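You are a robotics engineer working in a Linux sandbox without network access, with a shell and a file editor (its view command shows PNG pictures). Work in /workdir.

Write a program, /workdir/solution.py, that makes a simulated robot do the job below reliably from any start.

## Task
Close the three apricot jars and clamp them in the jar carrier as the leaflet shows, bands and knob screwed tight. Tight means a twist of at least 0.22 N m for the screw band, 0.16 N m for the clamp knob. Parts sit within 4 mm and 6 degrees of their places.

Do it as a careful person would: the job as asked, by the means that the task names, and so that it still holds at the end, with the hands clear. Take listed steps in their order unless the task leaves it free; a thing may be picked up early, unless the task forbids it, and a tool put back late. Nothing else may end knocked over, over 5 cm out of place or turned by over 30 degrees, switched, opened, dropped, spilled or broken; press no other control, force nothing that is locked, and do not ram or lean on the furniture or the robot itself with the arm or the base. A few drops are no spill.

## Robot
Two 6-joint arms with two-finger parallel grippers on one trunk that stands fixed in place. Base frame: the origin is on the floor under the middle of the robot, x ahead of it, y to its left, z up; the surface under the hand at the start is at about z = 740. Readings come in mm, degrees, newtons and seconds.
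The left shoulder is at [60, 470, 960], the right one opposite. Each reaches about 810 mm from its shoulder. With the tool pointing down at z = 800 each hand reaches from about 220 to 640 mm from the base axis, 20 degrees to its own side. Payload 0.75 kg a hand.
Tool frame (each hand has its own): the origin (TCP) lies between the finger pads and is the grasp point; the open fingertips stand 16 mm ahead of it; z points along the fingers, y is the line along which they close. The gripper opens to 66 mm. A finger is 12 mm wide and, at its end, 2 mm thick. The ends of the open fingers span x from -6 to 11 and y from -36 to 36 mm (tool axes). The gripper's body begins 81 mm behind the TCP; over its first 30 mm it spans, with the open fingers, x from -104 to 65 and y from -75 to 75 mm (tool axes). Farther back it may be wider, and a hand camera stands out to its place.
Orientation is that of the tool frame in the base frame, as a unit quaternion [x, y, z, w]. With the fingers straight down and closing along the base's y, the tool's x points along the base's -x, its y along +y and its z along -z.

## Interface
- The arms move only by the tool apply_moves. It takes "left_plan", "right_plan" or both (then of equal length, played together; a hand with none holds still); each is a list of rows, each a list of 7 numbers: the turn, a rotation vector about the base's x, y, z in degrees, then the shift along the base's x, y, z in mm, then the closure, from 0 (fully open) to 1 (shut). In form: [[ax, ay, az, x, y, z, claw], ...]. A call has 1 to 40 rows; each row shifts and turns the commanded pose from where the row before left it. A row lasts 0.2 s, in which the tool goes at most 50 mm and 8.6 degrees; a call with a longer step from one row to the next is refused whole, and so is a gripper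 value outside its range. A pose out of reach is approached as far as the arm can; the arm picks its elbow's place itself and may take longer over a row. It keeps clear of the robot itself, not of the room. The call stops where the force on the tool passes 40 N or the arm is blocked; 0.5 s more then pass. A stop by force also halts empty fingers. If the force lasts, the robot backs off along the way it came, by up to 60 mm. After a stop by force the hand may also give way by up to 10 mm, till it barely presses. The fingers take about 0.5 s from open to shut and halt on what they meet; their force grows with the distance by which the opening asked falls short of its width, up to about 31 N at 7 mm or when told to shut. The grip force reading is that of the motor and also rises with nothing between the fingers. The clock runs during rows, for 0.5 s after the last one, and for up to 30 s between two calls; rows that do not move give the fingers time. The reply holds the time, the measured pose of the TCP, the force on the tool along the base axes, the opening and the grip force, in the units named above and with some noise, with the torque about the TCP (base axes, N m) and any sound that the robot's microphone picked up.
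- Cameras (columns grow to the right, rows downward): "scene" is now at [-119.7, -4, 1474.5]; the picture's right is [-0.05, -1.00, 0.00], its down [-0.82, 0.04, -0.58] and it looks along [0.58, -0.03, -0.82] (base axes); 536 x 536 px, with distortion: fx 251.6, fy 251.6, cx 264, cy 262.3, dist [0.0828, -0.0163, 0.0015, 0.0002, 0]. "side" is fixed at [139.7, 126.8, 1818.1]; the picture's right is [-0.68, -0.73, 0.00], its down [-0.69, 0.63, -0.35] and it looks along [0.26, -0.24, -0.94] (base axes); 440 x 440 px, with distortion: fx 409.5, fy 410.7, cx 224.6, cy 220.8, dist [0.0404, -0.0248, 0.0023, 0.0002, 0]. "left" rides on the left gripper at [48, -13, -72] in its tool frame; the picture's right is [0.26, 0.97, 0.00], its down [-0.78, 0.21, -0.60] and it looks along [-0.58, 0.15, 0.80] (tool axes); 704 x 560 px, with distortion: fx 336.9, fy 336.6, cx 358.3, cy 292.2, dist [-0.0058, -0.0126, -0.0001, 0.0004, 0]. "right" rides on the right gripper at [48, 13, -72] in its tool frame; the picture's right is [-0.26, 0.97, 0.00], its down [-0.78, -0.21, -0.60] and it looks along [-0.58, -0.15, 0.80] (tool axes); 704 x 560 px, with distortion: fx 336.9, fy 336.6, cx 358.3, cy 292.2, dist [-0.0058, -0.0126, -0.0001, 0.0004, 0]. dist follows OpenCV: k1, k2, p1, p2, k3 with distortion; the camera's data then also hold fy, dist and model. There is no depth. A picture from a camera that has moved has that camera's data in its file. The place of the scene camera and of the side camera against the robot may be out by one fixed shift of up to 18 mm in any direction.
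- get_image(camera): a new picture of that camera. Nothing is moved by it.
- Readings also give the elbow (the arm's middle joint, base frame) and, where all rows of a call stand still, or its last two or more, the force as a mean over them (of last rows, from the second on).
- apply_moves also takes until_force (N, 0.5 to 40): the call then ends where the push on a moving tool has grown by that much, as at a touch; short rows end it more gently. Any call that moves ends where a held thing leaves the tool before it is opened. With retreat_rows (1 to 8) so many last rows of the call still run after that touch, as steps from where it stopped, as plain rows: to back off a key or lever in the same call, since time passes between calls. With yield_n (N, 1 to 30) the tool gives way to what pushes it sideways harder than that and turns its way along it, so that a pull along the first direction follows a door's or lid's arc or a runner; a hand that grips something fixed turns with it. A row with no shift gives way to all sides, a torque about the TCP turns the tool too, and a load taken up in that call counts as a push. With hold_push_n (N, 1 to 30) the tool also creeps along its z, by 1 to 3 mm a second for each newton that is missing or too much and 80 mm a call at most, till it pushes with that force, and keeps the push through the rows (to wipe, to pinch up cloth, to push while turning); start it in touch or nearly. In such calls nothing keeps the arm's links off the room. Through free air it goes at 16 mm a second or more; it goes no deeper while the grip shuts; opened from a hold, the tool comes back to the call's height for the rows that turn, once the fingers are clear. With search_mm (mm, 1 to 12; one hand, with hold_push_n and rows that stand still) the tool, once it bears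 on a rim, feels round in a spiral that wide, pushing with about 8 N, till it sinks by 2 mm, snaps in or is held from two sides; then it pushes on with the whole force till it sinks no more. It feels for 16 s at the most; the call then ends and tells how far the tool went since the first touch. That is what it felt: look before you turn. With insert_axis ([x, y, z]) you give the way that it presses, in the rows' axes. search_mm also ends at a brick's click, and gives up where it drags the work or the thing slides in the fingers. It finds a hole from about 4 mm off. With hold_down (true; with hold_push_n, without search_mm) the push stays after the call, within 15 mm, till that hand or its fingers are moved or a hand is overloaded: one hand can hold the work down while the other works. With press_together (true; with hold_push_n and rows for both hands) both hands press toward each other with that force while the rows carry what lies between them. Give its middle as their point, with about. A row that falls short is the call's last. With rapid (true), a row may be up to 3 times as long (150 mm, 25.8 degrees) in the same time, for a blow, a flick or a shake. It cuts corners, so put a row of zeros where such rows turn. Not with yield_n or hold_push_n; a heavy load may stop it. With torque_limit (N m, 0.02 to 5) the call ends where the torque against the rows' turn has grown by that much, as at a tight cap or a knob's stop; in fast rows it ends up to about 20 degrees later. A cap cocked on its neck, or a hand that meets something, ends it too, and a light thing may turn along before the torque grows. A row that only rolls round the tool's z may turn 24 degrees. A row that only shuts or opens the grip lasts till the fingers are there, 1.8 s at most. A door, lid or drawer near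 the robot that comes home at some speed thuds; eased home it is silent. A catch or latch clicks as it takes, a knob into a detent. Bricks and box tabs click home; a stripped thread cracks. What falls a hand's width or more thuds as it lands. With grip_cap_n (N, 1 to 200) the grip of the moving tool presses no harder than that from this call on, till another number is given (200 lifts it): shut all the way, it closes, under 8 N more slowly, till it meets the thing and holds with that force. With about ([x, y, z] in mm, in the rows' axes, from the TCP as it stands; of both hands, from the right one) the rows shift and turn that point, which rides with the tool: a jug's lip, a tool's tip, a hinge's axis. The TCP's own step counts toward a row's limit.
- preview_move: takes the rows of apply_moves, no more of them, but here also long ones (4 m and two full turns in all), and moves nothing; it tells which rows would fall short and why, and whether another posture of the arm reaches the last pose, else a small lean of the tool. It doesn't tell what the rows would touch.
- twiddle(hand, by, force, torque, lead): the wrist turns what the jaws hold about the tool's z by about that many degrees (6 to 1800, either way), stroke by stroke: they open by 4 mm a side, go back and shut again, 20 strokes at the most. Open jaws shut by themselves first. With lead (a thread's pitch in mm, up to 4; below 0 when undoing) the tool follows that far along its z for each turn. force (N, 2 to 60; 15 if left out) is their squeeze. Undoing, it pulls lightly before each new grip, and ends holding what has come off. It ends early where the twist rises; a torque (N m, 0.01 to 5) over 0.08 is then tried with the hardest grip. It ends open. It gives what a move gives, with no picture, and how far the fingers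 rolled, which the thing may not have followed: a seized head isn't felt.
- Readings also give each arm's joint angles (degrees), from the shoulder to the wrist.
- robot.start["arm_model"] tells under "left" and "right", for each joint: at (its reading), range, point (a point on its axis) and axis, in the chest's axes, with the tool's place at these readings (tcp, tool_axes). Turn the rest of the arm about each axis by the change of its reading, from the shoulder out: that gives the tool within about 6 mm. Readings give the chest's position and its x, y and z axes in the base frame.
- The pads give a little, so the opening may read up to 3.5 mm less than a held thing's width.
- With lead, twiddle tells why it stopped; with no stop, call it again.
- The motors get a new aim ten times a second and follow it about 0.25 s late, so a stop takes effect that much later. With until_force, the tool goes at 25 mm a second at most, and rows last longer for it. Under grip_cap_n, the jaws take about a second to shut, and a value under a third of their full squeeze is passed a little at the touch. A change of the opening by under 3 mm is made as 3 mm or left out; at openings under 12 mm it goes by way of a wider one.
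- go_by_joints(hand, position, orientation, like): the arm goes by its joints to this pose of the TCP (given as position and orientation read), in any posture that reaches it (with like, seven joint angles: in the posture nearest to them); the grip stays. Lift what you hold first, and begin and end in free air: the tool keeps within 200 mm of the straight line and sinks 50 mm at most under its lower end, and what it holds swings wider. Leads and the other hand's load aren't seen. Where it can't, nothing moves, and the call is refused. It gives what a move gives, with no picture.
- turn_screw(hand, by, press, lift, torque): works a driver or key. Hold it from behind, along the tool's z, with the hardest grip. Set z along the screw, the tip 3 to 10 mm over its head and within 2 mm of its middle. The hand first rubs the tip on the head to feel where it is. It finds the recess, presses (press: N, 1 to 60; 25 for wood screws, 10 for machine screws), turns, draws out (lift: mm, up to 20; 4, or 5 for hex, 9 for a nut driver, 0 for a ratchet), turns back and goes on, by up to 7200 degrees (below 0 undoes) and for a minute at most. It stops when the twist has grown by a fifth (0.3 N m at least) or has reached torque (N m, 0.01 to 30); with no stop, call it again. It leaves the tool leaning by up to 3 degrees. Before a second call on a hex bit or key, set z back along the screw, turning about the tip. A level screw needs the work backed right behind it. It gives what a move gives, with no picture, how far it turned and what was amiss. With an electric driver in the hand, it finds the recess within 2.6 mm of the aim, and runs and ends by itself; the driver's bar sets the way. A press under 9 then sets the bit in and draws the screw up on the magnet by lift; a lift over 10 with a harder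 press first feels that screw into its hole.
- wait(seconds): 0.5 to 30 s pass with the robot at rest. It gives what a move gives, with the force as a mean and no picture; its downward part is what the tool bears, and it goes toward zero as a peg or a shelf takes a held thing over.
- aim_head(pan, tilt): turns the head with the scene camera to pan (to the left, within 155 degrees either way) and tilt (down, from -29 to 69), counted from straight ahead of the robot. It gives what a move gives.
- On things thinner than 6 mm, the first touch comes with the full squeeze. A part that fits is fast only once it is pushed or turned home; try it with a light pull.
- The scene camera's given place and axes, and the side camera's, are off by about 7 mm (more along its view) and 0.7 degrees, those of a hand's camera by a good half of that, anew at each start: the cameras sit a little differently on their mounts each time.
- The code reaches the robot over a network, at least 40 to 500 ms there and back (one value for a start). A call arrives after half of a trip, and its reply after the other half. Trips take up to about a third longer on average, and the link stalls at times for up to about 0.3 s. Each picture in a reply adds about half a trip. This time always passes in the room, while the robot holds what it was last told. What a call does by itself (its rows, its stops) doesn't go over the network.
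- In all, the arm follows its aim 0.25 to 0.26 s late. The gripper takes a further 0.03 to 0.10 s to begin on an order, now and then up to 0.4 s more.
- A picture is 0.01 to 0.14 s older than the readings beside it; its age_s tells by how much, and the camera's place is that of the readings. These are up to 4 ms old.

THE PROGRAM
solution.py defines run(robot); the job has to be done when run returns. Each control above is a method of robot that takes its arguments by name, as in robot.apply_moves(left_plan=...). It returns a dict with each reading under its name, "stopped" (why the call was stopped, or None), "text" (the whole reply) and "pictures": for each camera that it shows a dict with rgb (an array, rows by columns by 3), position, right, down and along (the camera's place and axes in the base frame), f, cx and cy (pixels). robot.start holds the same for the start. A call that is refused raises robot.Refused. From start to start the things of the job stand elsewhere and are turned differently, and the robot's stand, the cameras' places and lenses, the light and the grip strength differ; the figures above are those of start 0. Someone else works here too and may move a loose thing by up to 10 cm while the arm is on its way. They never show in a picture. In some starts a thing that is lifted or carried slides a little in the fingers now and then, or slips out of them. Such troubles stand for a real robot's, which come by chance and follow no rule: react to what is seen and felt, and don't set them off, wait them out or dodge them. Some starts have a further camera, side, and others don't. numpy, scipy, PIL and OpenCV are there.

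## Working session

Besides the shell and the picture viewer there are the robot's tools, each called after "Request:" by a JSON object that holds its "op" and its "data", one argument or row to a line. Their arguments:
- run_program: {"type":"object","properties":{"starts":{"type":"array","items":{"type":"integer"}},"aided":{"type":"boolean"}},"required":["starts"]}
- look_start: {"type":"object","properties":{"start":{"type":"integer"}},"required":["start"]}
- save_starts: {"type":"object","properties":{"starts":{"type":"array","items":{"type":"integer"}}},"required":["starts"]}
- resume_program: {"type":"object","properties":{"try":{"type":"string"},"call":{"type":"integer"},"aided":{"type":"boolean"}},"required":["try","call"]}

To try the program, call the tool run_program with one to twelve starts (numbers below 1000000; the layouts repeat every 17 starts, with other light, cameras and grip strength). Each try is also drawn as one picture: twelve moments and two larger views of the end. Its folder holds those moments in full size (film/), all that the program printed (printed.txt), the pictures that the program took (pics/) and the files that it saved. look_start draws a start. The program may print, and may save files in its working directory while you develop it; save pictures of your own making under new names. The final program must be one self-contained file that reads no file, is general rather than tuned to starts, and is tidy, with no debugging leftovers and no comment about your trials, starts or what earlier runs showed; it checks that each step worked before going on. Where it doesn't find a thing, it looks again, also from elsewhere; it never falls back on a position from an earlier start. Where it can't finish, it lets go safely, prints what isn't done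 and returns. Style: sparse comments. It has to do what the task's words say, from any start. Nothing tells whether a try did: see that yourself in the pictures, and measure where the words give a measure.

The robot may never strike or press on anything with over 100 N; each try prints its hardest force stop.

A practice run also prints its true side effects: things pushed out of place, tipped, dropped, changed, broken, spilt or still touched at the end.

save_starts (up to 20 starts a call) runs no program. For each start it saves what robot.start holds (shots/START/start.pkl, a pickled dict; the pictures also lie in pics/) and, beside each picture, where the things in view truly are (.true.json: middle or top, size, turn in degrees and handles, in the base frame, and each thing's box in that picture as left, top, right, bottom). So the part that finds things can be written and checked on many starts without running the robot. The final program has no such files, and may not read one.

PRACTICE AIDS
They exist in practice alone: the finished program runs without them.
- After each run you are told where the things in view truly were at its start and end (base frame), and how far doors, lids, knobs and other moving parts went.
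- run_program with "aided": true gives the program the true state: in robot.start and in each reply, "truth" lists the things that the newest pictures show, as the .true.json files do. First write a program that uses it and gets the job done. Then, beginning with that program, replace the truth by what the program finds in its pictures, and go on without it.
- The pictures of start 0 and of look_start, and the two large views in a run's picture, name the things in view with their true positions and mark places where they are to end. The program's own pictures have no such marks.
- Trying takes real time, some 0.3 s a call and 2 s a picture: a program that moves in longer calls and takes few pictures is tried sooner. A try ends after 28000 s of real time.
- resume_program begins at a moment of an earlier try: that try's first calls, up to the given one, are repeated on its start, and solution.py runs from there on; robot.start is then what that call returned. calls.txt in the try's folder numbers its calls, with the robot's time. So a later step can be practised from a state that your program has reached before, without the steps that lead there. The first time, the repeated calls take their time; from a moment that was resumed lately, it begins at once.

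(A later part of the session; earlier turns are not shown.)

View /workdir/runs/075_start161/film.png

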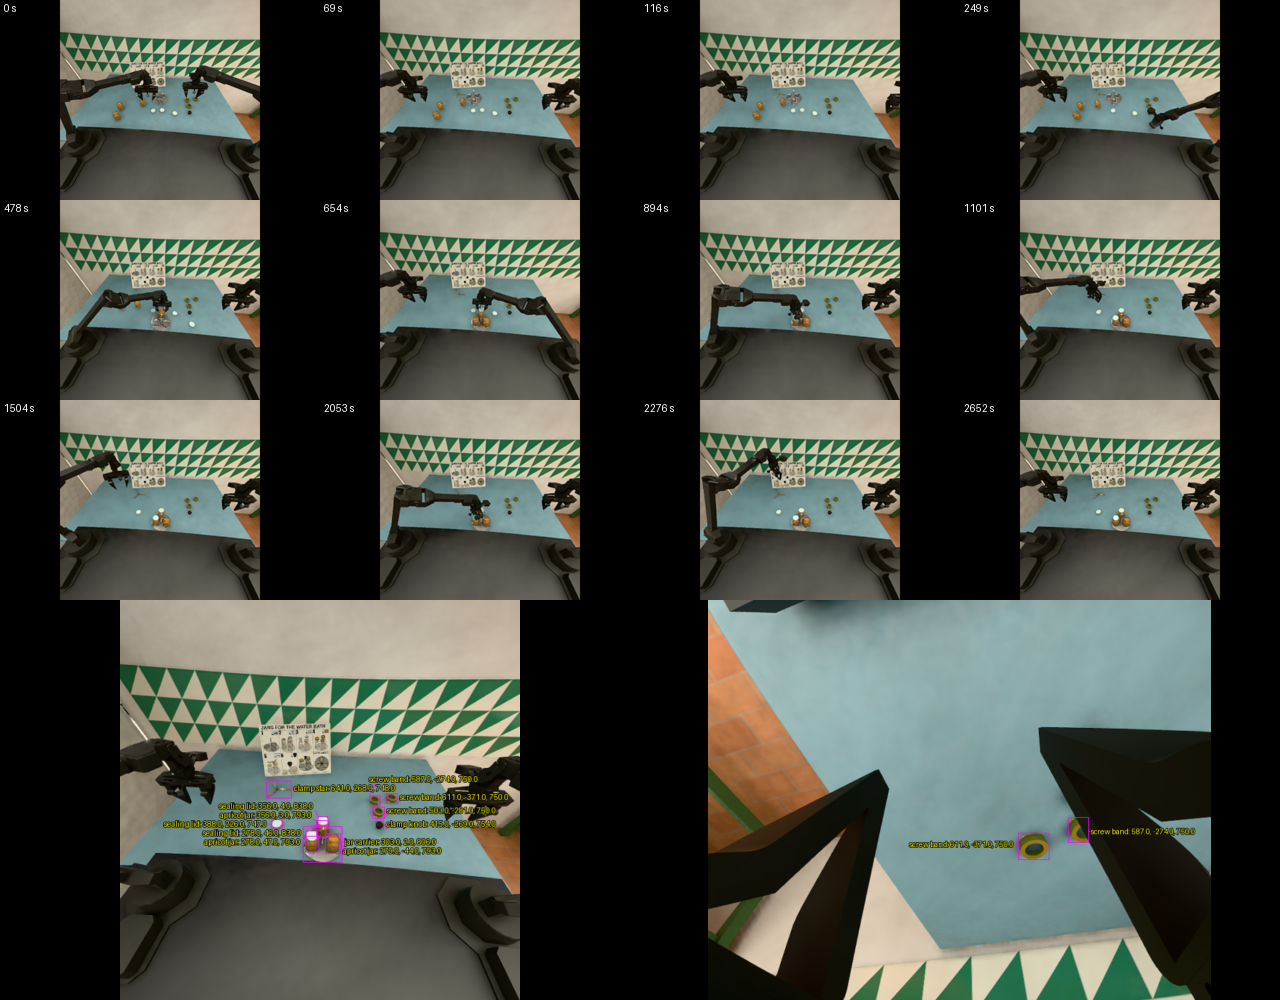

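```bash
cd /workdir; cat src/f_job.py; ls runs/075_start161/pics | grep png | tail -60 | tr '\n' ' '; wc -l runs/075_start161/calls.txt
```

```text
STATION = np.array([304., 0, TABLE])    # both arms reach all wells here
HOLDS = (('left', -115), ('left', -98), ('right', 98))    # for each well, the hand that holds its jar and its heading
SITE = [(STATION, 103), (STATION + [100, 0, 0], 22)]    # places and radii; behind a full carrier no hand gets in
KEEP_FREE = SITE + [(STATION + well - back * heading(way), 30)
                    for well, (_, way) in zip(WELLS, HOLDS) for back in (90, 125, 160)]
MEETING = np.array([400., 0, TABLE + 260])    # where one hand passes a thing to the other
SURVEY = [(240, 505, -5, 0), (440, 485, 10, -5), (550, 430, -45, 10), (535, 230, -50, 15),
          (360, 315, 15, -5), (400, 195, -20, -5), (255, 90, -10, 0)]    # x, y, yaw, lean of the left hand

# How far over its seat a part comes to rest when it is set on, and how much higher it first meets the rim.
RESTS = {'jar': (0, 16), 'lid': (0, 6), 'band': (6, 11), 'star': (0, 24), 'knob': (6.5, 1.5)}
FEELS = [np.zeros(3), *(1.5 * heading(np.array([0., 180, 60, 240, 120, 300]))), *(3 * heading(np.arange(0., 360, 45)))]
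# Pitch and height over the seat after the first stroke in mm, turns in degrees, twists in N m.
Thread = namedtuple('Thread', 'pitch started stroke most needed aim')
THREADS = {'band': Thread(4, 4.5, 112, 1100, .22, .35), 'knob': Thread(1.25, 5.6, 272, 3000, .16, .29)}

ON_TABLE, IN_PLACE = (5, 2.5, 0), (2.5, 2.5, 2)    # spreads of a guess


class Job:
    def __init__(self, robot):
        self.link = Link(robot)
        self.hands = {side: Hand(self.link, side) for side in HANDS}
        self.things = []       # what stands on the table, apart from the carrier
        self.carrier = None    # its frame, with x toward the first well
        self.fitted = []       # (kind, well)
        self.sightings = []
        self.calibrated = False
        self.holder = None
        self.surveys = 0

    # Looking

    def other(self, hand):
        return self.hands[HANDS[1 - HANDS.index(hand.side)]]

    def use(self, hand):
        if self.other(hand) is not self.holder:
            self.other(hand).park()
        return hand

    def survey(self):
        """Views of the whole table, each time from somewhat other places."""
        views, sway = [], heading(137. * self.surveys) * (self.surveys > 0)
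        self.surveys += 1
        for hand in self.hands.values():
            self.use(hand).park()
            hand.grip(66)
            for x, y, yaw, lean in SURVEY:
                plain = pose(downward(hand.sign * yaw, lean), [x, hand.sign * y, TABLE + 330])
                swayed = pose(downward(hand.sign * yaw + 15 * sway[0], lean), plain[:3, 3] + 20 * sway)
                hand.travel(swayed if hand.arm.reaches(swayed) else plain)
                views.append(hand.look())
        return views

    def assembly(self):
        return [Thing('carrier', self.carrier)] + [Thing(kind, self.seat(kind, well)) for kind, well in self.fitted]

    def note(self, view, hidden=()):
        """Adds what the view shows to what is known."""
        for thing in spot([view], [*self.assembly(), *hidden]):
            if all(other.kind == thing.kind for other in self.things if overlap(other, thing)):
                self.things = [other for other in self.things if not overlap(other, thing)] + [thing]

    def take_stock(self):
        views = self.survey()
        self.place_carrier(find_carrier(views, self.fitted, yaw_of(self.carrier) if self.fitted else 0))
        if not self.calibrated:
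            self.calibrate()
        self.things, counted = [], [kind for kind, _ in self.fitted]
        for thing in spot([self.hands[view.side].placed(view) for view in views], self.assembly()):
            counted.append(thing.kind.split()[-1])
            if counted.count(counted[-1]) <= SHAPES[thing.kind].count:
                self.things.append(thing)

    def place_carrier(self, frame):
        if frame is None:
            raise Trouble('the carrier is not where it was')
        near = yaw_of(self.carrier) if self.fitted else 0
        self.carrier = upright([*frame[:2, 3], TABLE], near + wrap(yaw_of(frame) - near, 120))

    def calibrate(self):
        """The hands look at the dots in the wells from many sides, which both can do only at the station."""
        group, middle = [], self.carrier[:3, 3]
        for hand in self.hands.values():
            self.use(hand).rise()
            for goal in viewpoints(hand.arm, middle):
                hand.move(goal)
                view = hand.look()
                if found := match_dots(view, middle):
                    group.append((view, *found))
        if len(group) < 5:
            raise Trouble('the wells of the carrier were not seen')
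        arms = {side: hand.arm for side, hand in self.hands.items()}
        self.place_carrier(calibrate(arms, self.sightings + [group]))
        self.sightings.append(group)
        self.calibrated = flat(self.carrier[:3, 3] - STATION) < 20

    def seat(self, kind, well):
        return self.carrier @ seat_of(kind, well)

    def yaw_over(self, hand, well):
        """Over a well, the fingers stand clear of the post."""
        straight = bearing(self.carrier[:3, 3] - hand.arm.shoulder)
        return straight if well is None else straight + wrap(yaw_of(self.carrier) + 120 * well - straight, 180)

    def inspect(self, hand, well):
        """A view from over the well or the post, which also brings the carrier's pose up to date."""
        self.use(hand).grip(66)
        foot = self.seat('jar', well)[:3, 3]
        hand.travel(pose(downward(self.yaw_over(hand, well)), [*foot[:2], carry_height()]))
        view = hand.look()
        self.place_carrier(measure_carrier(view, self.carrier, self.fitted))
        return view

    def regard(self, hand):
        """Brings the grip up to date; tells whether the load is held well."""
        load = hand.load if hand.load.kind == 'carrier' else measure_load(hand.look(), hand.load)
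        hand.load = load or hand.load
        return load is not None and abs(hand.width - SHAPES[load.kind].width) < 3.5

    def check_grip(self, hand):
        if not self.regard(hand):
            raise Trouble(f'the {hand.load.kind} is not held as it should be')

    # Handling things on the table

    def around(self, thing):
        """All that stands in the way of a hand that goes for the thing."""
        others = [other for other in self.things if thing.kind != other.kind or gap(other.frame, thing.frame) > 25]
        return others + self.assembly() * (thing.kind != 'carrier')

    def plan(self, thing, hands=None):
        hands = hands or self.hands.values()
        grasp = best_grasp(hands, thing, self.around(thing))
        if grasp.room < 3 and grasp.blocker is not None and any(grasp.blocker is other for other in self.things):
            blocker = grasp.blocker
            way = [(thing.frame[:3, 3] - back * heading(grasp.yaw), 80) for back in (0, 80, 160)]
            self.shift(blocker, best_grasp(self.hands.values(), blocker, self.around(blocker)), way)
            grasp = best_grasp(hands, thing, self.around(thing))
        return grasp

    def grab(self, thing, grasp):
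        kind, hand = thing.kind, self.use(grasp.hand)
        hand.grip(SHAPES[kind].opening)
        hand.travel(hand.over(hover_pose(kind, grasp.over(thing))))
        self.note(hand.look())
        thing = next((other for other in self.things if other.kind == kind and overlap(other, thing)), thing)
        hover, points = hover_pose(kind, grasp.over(thing)), gripper(SHAPES[kind].opening)
        if clearance(apply(hover, points), self.around(thing))[0] < 2:
            raise Trouble(f'there is no room over the {kind}')
        hand.move(hover, speed=20.)
        if kind == 'carrier':
            frame = measure_carrier(hand.look(), thing.frame, self.fitted)
        else:
            frame = measure(hand.look(), kind, thing.frame, ON_TABLE)
        if frame is None:
            raise Trouble(f'the {kind} is not where it was')
        goal = grasp.over(Thing(kind, frame))
        if clearance(apply(goal, points), self.around(thing))[0] < 0:
            raise Trouble(f'there is no room around the {kind}')
        self.seize(hand, kind, frame, goal)
        self.things = [other for other in self.things if gap(other.frame, frame) > 25]

    def pick(self, thing, grasp):
        hand = grasp.hand
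        self.grab(thing, grasp)
        slide = way_out(thing.kind, hand.tool[:3, 3])
        if slide.any():
            hand.move(shifted(hand.tool, slide + 5 * UP), speed=8.)
        hand.rise()
        self.check_grip(hand)

    def seize(self, hand, kind, frame, goal):
        shape, opening = SHAPES[kind], hand.width
        above = shifted(goal, frame[:3, 2] * (shape.height - shape.grip + 23))
        hand.move(above, speed=12.)
        hand.settle(above, 1.2, 2.5, 1.5)
        hand.move(goal, speed=6.)
        hand.settle(goal, 1., 1.2, 1.)
        grip = np.linalg.inv(hand.tool) @ frame
        if abs(hand.grip() - shape.width) > 3:
            hand.release(opening)
            raise Trouble(f'the fingers missed the {kind}')
        grip[1, 3] = 0
        hand.load = Thing(kind, grip)

    def touch_down(self, hand, foot, yaw, lean):
        """Lowers the load from a little over the table; tells how high it came to rest."""
        self.regard(hand)
        goal = holding_pose(hand.load.frame, foot - 3 * UP, yaw, lean)
        above = shifted(goal, UP * (20 if hand.load.kind == 'carrier' else 12))
        hand.move(above, speed=8.)
        hand.settle(above, 1.5, 3, 1.)
        return hand.lower(goal) - 3

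    def leave(self, hand):
        kind, grip = hand.load
        thing = Thing(kind, on_table(hand.tool @ grip))
        hand.release(SHAPES[kind].opening)
        hand.rise()
        return thing

    def put_aside(self, hand, avoid=()):
        """Sets the load down on a free spot; a fallen jar is stood up, or turned so that this can be done next."""
        if hand.load.kind == 'fallen jar' and 0 < lean_of(hand.load.frame @ LYING) < 78:
            hand.load = Thing('jar', hand.load.frame @ LYING)
        kind, avoid = hand.load.kind, [*KEEP_FREE, *avoid]
        swing, lean = 40 * (kind == 'fallen jar'), lean_of(hand.load.frame)
        for highest in (6, 6, 15, 15):
            held = Thing(kind, hand.tool @ hand.load.frame)
            foot = free_spot(hand, held, swing, lean, self.things + self.assembly(), avoid)
            yaw = bearing(foot - hand.arm.shoulder) + swing
            hand.travel(hand.over(holding_pose(hand.load.frame, foot + 25 * heading(yaw), yaw, lean)))
            view = hand.look()
            hand.load = measure_load(view, hand.load) or hand.load
            self.note(view, [Thing(kind, view.tool @ hand.load.frame)])
            if not self.within([(foot, SHAPES[kind].radius + 12)]):
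                hand.travel(holding_pose(hand.load.frame, foot + 22 * UP, yaw, lean))
                if self.touch_down(hand, foot, yaw, lean) < highest:
                    self.things.append(self.leave(hand))
                    return self.things[-1]
            avoid.append((foot, 10))
        raise Trouble(f'there is no room to set the {kind} down')

    def hand_over(self, giver):
        """Holds the top of a flipped lid out to the other hand, which takes it with its fingers crosswise."""
        taker, shape = self.other(giver), SHAPES['lid']
        taker.grip(shape.opening)
        giver.jump_level(pose(downward(-90 * giver.sign, 90), MEETING))
        frame = giver.tool @ giver.load.frame @ pose(turn([180, 0, 0]), UP * shape.height)
        axes = downward(-90 * taker.sign, 90) @ turn(UP * 90 * taker.sign)
        try:
            taker.jump_level(pose(axes, apply(frame, 140 * UP)))
            taker.move(pose(axes, apply(frame, 70 * UP)), speed=12.)
            frame, support = fit_thing(taker.look(), 'lid', frame, (5, 5, 2))
            if support < LOOKS['lid'].near:
                raise Trouble('the lid is not seen in the other hand')
            self.seize(taker, 'lid', frame, pose(axes, apply(frame, shape.grip * UP)))
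            giver.release(shape.opening)
        finally:
            for hand in (giver, taker):
                hand.move(hand.tool @ pose(place=-70 * UP), speed=12.)
                hand.park()
        self.check_grip(taker)
        return taker

    def shift(self, thing, grasp, avoid=()):
        self.pick(thing, grasp)
        return self.put_aside(self.hand_over(grasp.hand) if thing.kind == 'flipped lid' else grasp.hand, avoid)

    def within(self, zones):
        return [thing for thing in self.things if in_zones(thing.frame[:3, 3], SHAPES[thing.kind].radius, zones)]

    def clear(self, zones):
        while found := self.within(zones):
            thing = max(found, key=lambda thing: SHAPES[thing.kind].height)
            self.shift(thing, self.plan(thing), zones)

    def nearest_hand(self, thing):
        return min(self.hands.values(), key=lambda hand: flat(thing.frame[:3, 3] - hand.arm.shoulder))

    def fetch(self, kind):
        """The handiest thing of a kind, brought to where a hand can take it from straight above."""
        found = [thing for thing in self.things if thing.kind.endswith(kind)]
        if not found:
            raise Trouble(f'no {kind} was found')
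        thing = min(found, key=lambda thing: flat(thing.frame[:3, 3] - self.nearest_hand(thing).arm.shoulder))
        for _ in range(4):
            grasp = self.plan(thing)
            if thing.kind == kind and not grasp.lean:
                return thing, grasp
            thing = self.shift(thing, grasp)
            if thing.kind == kind:
                return thing, best_grasp(self.hands.values(), thing, self.around(thing), [0])
        raise Trouble(f'the {kind} could not be set upright')

    def carry_carrier(self):
        """Far out, the carrier is too heavy for the arm, which first draws it in over the table."""
        place, carrier = self.carrier[:3, 3], Thing('carrier', self.carrier)
        hand = self.nearest_hand(carrier)
        slide = heading(bearing(hand.arm.shoulder - place)) * max(flat(place - hand.arm.shoulder) - 590, 0)
        slide += way_out('carrier', place)
        self.clear([*SITE, (place + slide / 2, 98), (place + slide, 98)])
        grasp = self.plan(carrier, [hand])
        self.grab(carrier, grasp)
        hand.move(shifted(hand.tool, slide + 5 * UP), speed=8.)
        self.land_carrier(hand, grasp.lean)
        return hand

    def land_carrier(self, hand, lean):
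        yaw = bearing(STATION - hand.arm.shoulder)
        hand.travel(holding_pose(hand.load.frame, STATION + 22 * UP, yaw, lean))
        self.touch_down(hand, STATION, yaw, lean)
        self.place_carrier(self.leave(hand).frame)

    def turn_carrier(self):
        self.clear(SITE)
        carrier = Thing('carrier', self.carrier)
        grasp = best_grasp(self.hands.values(), carrier, self.around(carrier), [0])
        hand, straight = grasp.hand, bearing(STATION - grasp.hand.arm.shoulder)
        self.grab(carrier, grasp._replace(yaw=straight))
        yaw = straight - yaw_of(self.carrier)
        hand.move(shifted(hand.tool, 35 * UP), holding_pose(hand.load.frame, STATION + 30 * UP, yaw), speed=8.)
        self.touch_down(hand, STATION, yaw, 0)
        self.place_carrier(self.leave(hand).frame)
        return hand

    def station_carrier(self):
        """Brings the carrier to where both hands reach its wells, with one well straight ahead."""
        for _ in range(5):
            off = flat(self.carrier[:3, 3] - STATION)
            if self.fitted or off < 6 and abs(yaw_of(self.carrier)) < 5:    # once filled, it is too heavy to be lifted
                return self.clear(SITE[1:])
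            hand = self.turn_carrier() if off < 20 else self.carry_carrier()
            if self.calibrated:
                self.inspect(hand, None)
            else:
                self.take_stock()
        raise Trouble('the carrier could not be brought within reach of both hands')

    # Putting together

    def is_seated(self, frame, kind, well, over=0):
        seat, highest = self.seat(kind, well), over + 3.2 if kind in THREADS else 4.2
        if frame is None or gap(frame, seat) > 5.5 or not -6 < (frame - seat)[2, 3] < highest or tilt_of(frame) > 5:
            return False
        return kind != 'star' or abs(wrap(yaw_of(frame) - yaw_of(seat), 120)) < 3

    def find_in_carrier(self, hand, kind, well, over=0):
        view = self.inspect(hand, well)
        return measure(view, kind, shifted(self.seat(kind, well), UP * over), IN_PLACE)

    def aim(self, hand, well, foot, roll=0.):
        """The tool's pose that stands its load on this foot."""
        (kind, grip), yaw = hand.load, self.yaw_over(hand, well) + roll
        if kind == 'star':
            yaw += wrap(yaw_of(self.carrier) - yaw_of(holding_pose(grip, foot, yaw) @ grip), 120)
        return holding_pose(grip, foot, yaw)

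    def offer(self, hand, well, foot):
        """Brings the load over its place."""
        rim = foot + UP * RESTS[hand.load.kind][1]
        hand.travel(hand.over(self.aim(hand, well, rim + 45 * UP)))
        frame = measure_carrier(hand.look(), self.carrier, self.fitted, hand.load)
        if frame is None or gap(frame, self.carrier) > 3 or abs(wrap(yaw_of(frame) - yaw_of(self.carrier))) > 3:
            raise Trouble('the carrier is not where it was')
        for height in (45, 8):
            hand.move(self.aim(hand, well, rim + height * UP), speed=12.)
            self.check_grip(hand)

    def set_on(self, hand, well, foot):
        kind = hand.load.kind
        depth = RESTS[kind][1]
        highest = {'lid': depth + 2, 'band': 2.5}.get(kind, 3.5)
        for offset in FEELS:
            aim = self.aim(hand, well, foot + offset, THREADS[kind].stroke / 2 if kind in THREADS else 0)
            hand.settle(shifted(aim, UP * (depth + 5)), height=2.5)
            height = hand.lower(aim)
            for _ in range(3):
                if kind != 'lid' and 2.5 < height < depth + 3:
                    hand.wiggle()
                    height = hand.lower(aim)
            if self.regard(hand):
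                frame = hand.tool @ hand.load.frame
                height = min(height, frame[2, 3] - foot[2]) if tilt_of(frame) < 7 else np.inf
            elif kind == 'band':
                raise Trouble('the band is askew in the fingers')
            if height < highest and (kind not in THREADS or self.start_thread(hand, kind)):
                return
        raise Trouble(f'the {kind} did not go on')

    def put_on(self, hand, well, below):
        kind = hand.load.kind
        foot = np.r_[(below + self.seat(kind, well))[:2, 3] / 2, TABLE + SEAT[kind] + RESTS[kind][0]]
        self.offer(hand, well, foot)
        self.set_on(hand, well, foot)
        hand.release(SHAPES[kind].width + 12)
        self.fitted.append((kind, well))
        hand.rise()

    def take_off(self, hand, kind, well, frame):
        hand.grip(SHAPES[kind].width + 12)
        self.seize(hand, kind, frame, grasp_pose(kind, frame[:3, 3], self.yaw_over(hand, well), 0))
        self.fitted.remove((kind, well))
        hand.rise()

    def fit(self, kind, well=None, hand=None):
        """Sets a part on, unless it is there, and makes sure that it sits; gives its frame."""
        self.station_carrier()
        hand, below = hand or self.hands['left'], self.seat(kind, well)
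        if (kind, well) not in self.fitted:
            thing, grasp = self.fetch(kind)
            hand = grasp.hand
            if kind == 'band':
                below = self.fit('lid', well, hand)
            else:
                self.inspect(hand, well)
                below = self.seat(kind, well)
            self.pick(thing, grasp)
            self.put_on(hand, well, below)
        over = THREADS[kind].started if kind in THREADS else 0
        for tries in range(3):
            frame = self.find_in_carrier(hand, kind, well, over)
            if frame is None:
                hand = self.other(hand)
                frame = self.find_in_carrier(hand, kind, well, over)
            if self.is_seated(frame, kind, well, over):
                return frame
            if frame is None:
                self.fitted.remove((kind, well))
            if frame is None or kind == 'knob' or tries == 2:
                raise Trouble(f'the {kind} does not sit in its place')
            self.take_off(hand, kind, well, frame)
            self.put_on(hand, well, below)

    def hold_jar(self, well):
        side, way = HOLDS[well]
        hand, forward = self.use(self.hands[side]), heading(way + yaw_of(self.carrier) * (well == 0))
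        goal = pose(downward(bearing(forward), 84), self.seat('jar', well)[:3, 3] + 57 * UP - 6 * forward)
        hand.grip(66)
        hand.jump_level(shifted(goal, 140 * UP - 70 * forward))
        self.holder = hand
        hand.move(shifted(goal, 15 * UP - 70 * forward), shifted(goal, -45 * forward), speed=15.)
        hand.settle(shifted(goal, -45 * forward), 1, 2, 1.5)
        hand.move(goal, speed=8.)
        hand.settle(goal, 1, 2, 1.5)
        if abs(hand.grip() - SHAPES['jar'].width) > 3:
            raise Trouble('the fingers missed the jar')
        hand.send([hand.bearing_down(0)])
        return self.other(hand)

    def free_jar(self):
        hand, self.holder = self.holder, None
        hand.release(66)
        back = shifted(hand.tool, -70 * heading(bearing(hand.tool[:3, 2])))
        hand.move(shifted(back, 15 * UP), raised(back, TABLE + 215), speed=15.)
        hand.park()

    def stroke(self, hand, thread, running):
        """Turns clockwise under a light push; tells how far, and the twist beyond that of the free thread."""
        first = hand.angles[5]
        try:
            hand.roll(thread.stroke, hand.bearing_down(3), step=7.5, torque_limit=.18)
            doubt = 0
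        except Stopped:
            doubt = 9
        twist = hand.twist - np.median(running)
        for count in range(22):
            if count and twist >= thread.aim or twist < .14 and count >= doubt:
                break
            hand.roll(max(1.2, -twist / STIFFNESS[5]) if twist < thread.aim else 0, hand.command, rest=2)
            twist = hand.twist - np.median(running)
        if twist < .14:
            running.append(hand.twist)
        return hand.angles[5] - first, twist

    def start_thread(self, hand, kind):
        """Screws the load on a little; the knob is then pulled at until it resists or comes up."""
        done, _ = self.stroke(hand, THREADS[kind], [.05])
        if kind == 'band':
            return True
        height = hand.tool[2, 3]
        for pull in np.arange(1, 20, 1.5):
            hand.send([hand.bearing_down(-pull)], rest=2)
            if hand.reading('contact_force')[2] < -10:
                return True
            if hand.tool[2, 3] > height + 5:
                break
        hand.roll(-done, hand.command)
        return False

    def tighten(self, kind, well=None):
        shape, thread, held = SHAPES[kind], THREADS[kind], 1 if well is None else well
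        self.fit(kind, well, self.hands[HOLDS[held][0]])
        self.clear(KEEP_FREE)
        hand = self.hold_jar(held)
        frame = self.find_in_carrier(hand, kind, well, thread.started)
        if not self.is_seated(frame, kind, well, thread.started):
            raise Trouble(f'the {kind} is not in its place')
        middle = self.yaw_over(hand, well)
        goal = grasp_pose(kind, frame[:3, 3], middle + thread.stroke / 2, 0)
        opening, running, turned, done, twist = shape.width + 10, [.05], 0, 0, 0
        while twist < thread.needed + .04:
            if turned > thread.most:
                raise Trouble(f'the {kind} does not get tight')
            if done and not hand.unsure:
                hand.roll(-done, hand.bearing_down(0))
            else:
                hand.travel(shifted(goal, 28 * UP))
                hand.settle(shifted(goal, 28 * UP), 1, 2, 1)
            hand.settle(goal, .8, 1.5, 1)
            if abs(hand.grip() - shape.width) > 3:
                raise Trouble(f'the fingers missed the {kind}')
            done, twist = self.stroke(hand, thread, running)
            hand.release(opening)
            turned += done
            goal[2, 3] = max(goal[2, 3] - thread.pitch * done / 360, TABLE + SEAT[kind] + shape.grip)
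        hand.rise()
        hand.park()
        self.free_jar()
        if not self.is_seated(self.find_in_carrier(hand, kind, well), kind, well):
            raise Trouble(f'the {kind} is tight but not down in its place')

    def let_go(self):
        for hand in self.hands.values():
            if hand is not self.holder and (hand.load or not hand.parked):
                if hand.load and hand.grip() > EMPTY:
                    if hand.load.kind == 'carrier':
                        self.land_carrier(hand, lean_of(hand.load.frame))
                    else:
                        self.put_aside(hand)
                hand.release(hand.width + 12)
                hand.park()
        if self.holder:
            self.free_jar()

    def steps(self):
        yield 'setting up the carrier', self.station_carrier, ()
        for kind in ('jar', 'lid', 'band'):
            for well in range(3):
                yield f'setting on {kind} {well + 1}', self.fit, (kind, well)
        for well in range(3):
            yield f'tightening band {well + 1}', self.tighten, ('band', well)
        yield 'setting on the star', self.fit, ('star',)
        yield 'setting on the knob', self.fit, ('knob',)
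        yield 'tightening the knob', self.tighten, ('knob',)


def run(robot):
    job = Job(robot)
    steps, failures, lost = list(job.steps()), 0, True
    while steps and failures < 6:
        name, step, arguments = steps[0]
        try:
            if lost:
                job.let_go()
                job.take_stock()
            step(*arguments)
            steps, failures, lost = steps[1:], 0, False
        except Trouble as trouble:
            print(f'{name}: {trouble}')
            failures, lost = failures + 1, True
    for _ in range(3):
        try:
            job.let_go()
            break
        except Trouble as trouble:
            print(f'letting go: {trouble}')
    print('Not done: ' + ', '.join(name for name, _, _ in steps) if steps else 'The jars are closed and clamped.')
549_right.png 551_right.png 553_right.png 555_right.png 559_left.png 562_left.png 565_left.png 575_left.png 577_left.png 579_left.png 581_left.png 589_left.png 605_left.png 620_left.png 635_left.png 647_left.png 659_left.png 670_left.png 686_left.png 698_left.png 715_left.png 731_left.png 743_left.png 751_left.png 769_left.png 786_left.png 790_left.png 792_left.png 808_left.png 810_left.png 812_left.png 814_left.png 816_left.png 818_left.png 820_left.png 824_right.png 826_right.png 828_right.png 830_right.png 832_right.png 834_right.png 836_right.png 841_left.png 844_left.png 846_left.png 851_left.png 853_left.png 855_left.png 857_left.png 872_left.png 884_left.png 898_left.png 913_left.png 924_left.png 937_left.png 946_left.png 958_left.png 968_left.png 985_left.png 998_left.png 1796 runs/075_start161/calls.txt
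```

```bash
cd /workdir; grep -n -i "left the tool" runs/075_start161/calls.txt | cut -c1-300; ls runs/075_start161/pics | grep png | sort -n | tr '\n' ' '; echo; cat dev/x40.py; sed -n 1,8p runs/075_start161/calls.txt | cut -c1-250
```

```text
000_left.png 000_right.png 000_scene.png 000_side.png 011_left.png 013_left.png 016_left.png 018_left.png 021_left.png 023_left.png 025_left.png 030_right.png 033_right.png 035_right.png 038_right.png 040_right.png 043_right.png 045_right.png 049_left.png 052_left.png 054_left.png 056_left.png 059_left.png 061_left.png 063_left.png 068_right.png 070_right.png 072_right.png 075_right.png 077_right.png 079_right.png 082_right.png 089_left.png 092_left.png 094_left.png 096_left.png 099_left.png 102_left.png 104_left.png 109_right.png 111_right.png 113_right.png 116_right.png 118_right.png 120_right.png 123_right.png 126_left.png 129_left.png 131_left.png 133_left.png 135_left.png 138_left.png 140_left.png 144_right.png 146_right.png 148_right.png 150_right.png 152_right.png 157_left.png 159_left.png 168_left.png 171_left.png 173_left.png 189_right.png 191_right.png 197_right.png 199_right.png 201_right.png 216_left.png 218_left.png 245_left.png 247_left.png 249_left.png 251_left.png 253_left.png 255_left.png 257_left.png 262_right.png 264_right.png 266_right.png 268_right.png 270_right.png 272_right.png 275_right.png 278_left.png 280_left.png 282_left.png 284_left.png 286_left.png 288_left.png 291_left.png 294_right.png 296_right.png 298_right.png 300_right.png 302_right.png 305_right.png 307_right.png 310_right.png 312_right.png 337_right.png 341_left.png 345_left.png 347_left.png 353_left.png 355_left.png 357_left.png 359_left.png 378_left.png 385_left.png 388_left.png 391_left.png 393_left.png 398_left.png 401_left.png 403_left.png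 405_left.png 418_left.png 425_left.png 428_left.png 431_left.png 433_left.png 438_left.png 440_left.png 443_left.png 445_left.png 455_left.png 461_left.png 466_right.png 469_right.png 471_right.png 480_right.png 482_right.png 484_right.png 486_right.png 497_right.png 503_right.png 506_right.png 509_right.png 511_right.png 517_right.png 526_left.png 528_left.png 530_left.png 532_left.png 534_left.png 536_left.png 538_left.png 543_right.png 545_right.png 547_right.png 549_right.png 551_right.png 553_right.png 555_right.png 559_left.png 562_left.png 565_left.png 575_left.png 577_left.png 579_left.png 581_left.png 589_left.png 605_left.png 620_left.png 635_left.png 647_left.png 659_left.png 670_left.png 686_left.png 698_left.png 715_left.png 731_left.png 743_left.png 751_left.png 769_left.png 786_left.png 790_left.png 792_left.png 808_left.png 810_left.png 812_left.png 814_left.png 816_left.png 818_left.png 820_left.png 824_right.png 826_right.png 828_right.png 830_right.png 832_right.png 834_right.png 836_right.png 841_left.png 844_left.png 846_left.png 851_left.png 853_left.png 855_left.png 857_left.png 872_left.png 884_left.png 898_left.png 913_left.png 924_left.png 937_left.png 946_left.png 958_left.png 968_left.png 985_left.png 998_left.png 1010_left.png 1019_left.png 1035_left.png 1052_left.png 1056_left.png 1058_left.png 1073_left.png 1075_left.png 1077_left.png 1079_left.png 1082_left.png 1084_left.png 1086_left.png 1090_right.png 1092_right.png 1094_right.png 1096_right.png 1098_right.png 1100_right.png 1102_right.png 1106_left.png 1109_left.png 1111_left.png 1117_left.png 1119_left.png 1121_left.png 1123_left.png 1133_left.png 1147_left.png 1162_left.png 1178_left.png 1189_left.png 1200_left.png 1208_left.png 1222_left.png 1233_left.png 1249_left.png 1265_left.png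 1276_left.png 1281_left.png 1298_left.png 1315_left.png 1319_left.png 1322_left.png 1338_left.png 1340_left.png 1342_left.png 1344_left.png 1346_left.png 1348_left.png 1350_left.png 1354_right.png 1356_right.png 1358_right.png 1360_right.png 1362_right.png 1364_right.png 1366_right.png 1370_left.png 1373_left.png 1375_left.png 1380_left.png 1382_left.png 1384_left.png 1386_left.png 1401_left.png 1414_left.png 1427_left.png 1439_left.png 1453_left.png 1466_left.png 1479_left.png 1493_left.png 1505_left.png 1520_left.png 1537_left.png 1548_left.png 1553_left.png 1570_left.png 1587_left.png 1591_left.png 1593_left.png 1609_left.png 1611_left.png 1613_left.png 1616_left.png 1618_left.png 1620_left.png 1622_left.png 1626_right.png 1628_right.png 1630_right.png 1632_right.png 1634_right.png 1636_right.png 1638_right.png 1642_left.png 1645_left.png 1647_left.png 1652_left.png 1654_left.png 1656_left.png 1658_left.png 1675_left.png 1688_left.png 1704_left.png 1716_left.png 1729_left.png 1738_left.png 1750_left.png 1762_left.png 1769_left.png 1783_left.png 1801_left.png 1811_left.png 1820_left.png 1837_left.png 1854_left.png 1858_left.png 1860_left.png 
import sys, cv2, numpy as np, glob
# usage: cols scale crop(x0,y0,x1,y1) RUN:call,call ...
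cols, scale = int(sys.argv[1]), float(sys.argv[2]); x0,y0,x1,y1 = map(int, sys.argv[3].split(','))
ims=[]
for spec in sys.argv[4:]:
    r, ns = spec.split(':')
    for n in ns.split(','):
        f = glob.glob(f'/workdir/runs/{r}/pics/{int(n):03d}_*.png')[0]
        im = cv2.resize(cv2.imread(f)[y0:y1, x0:x1], None, fx=scale, fy=scale, interpolation=cv2.INTER_AREA if scale<1 else cv2.INTER_CUBIC)
        cv2.putText(im, f.split('/')[-1][:-4], (4,16), 0, .55, (0,0,255), 2); ims.append(im)
while len(ims)%cols: ims.append(ims[0]*0)
cv2.imwrite('/workdir/tmp/m.png', np.vstack([np.hstack(ims[i:i+cols]) for i in range(0,len(ims),cols)]))
1 1.0 s apply_moves
2 2.4 s apply_moves
3 4.0 s go_by_joints
4 5.0 s apply_moves
5 6.4 s apply_moves
6 7.9 s go_by_joints
7 9.3 s apply_moves
8 11.2 s apply_moves
```

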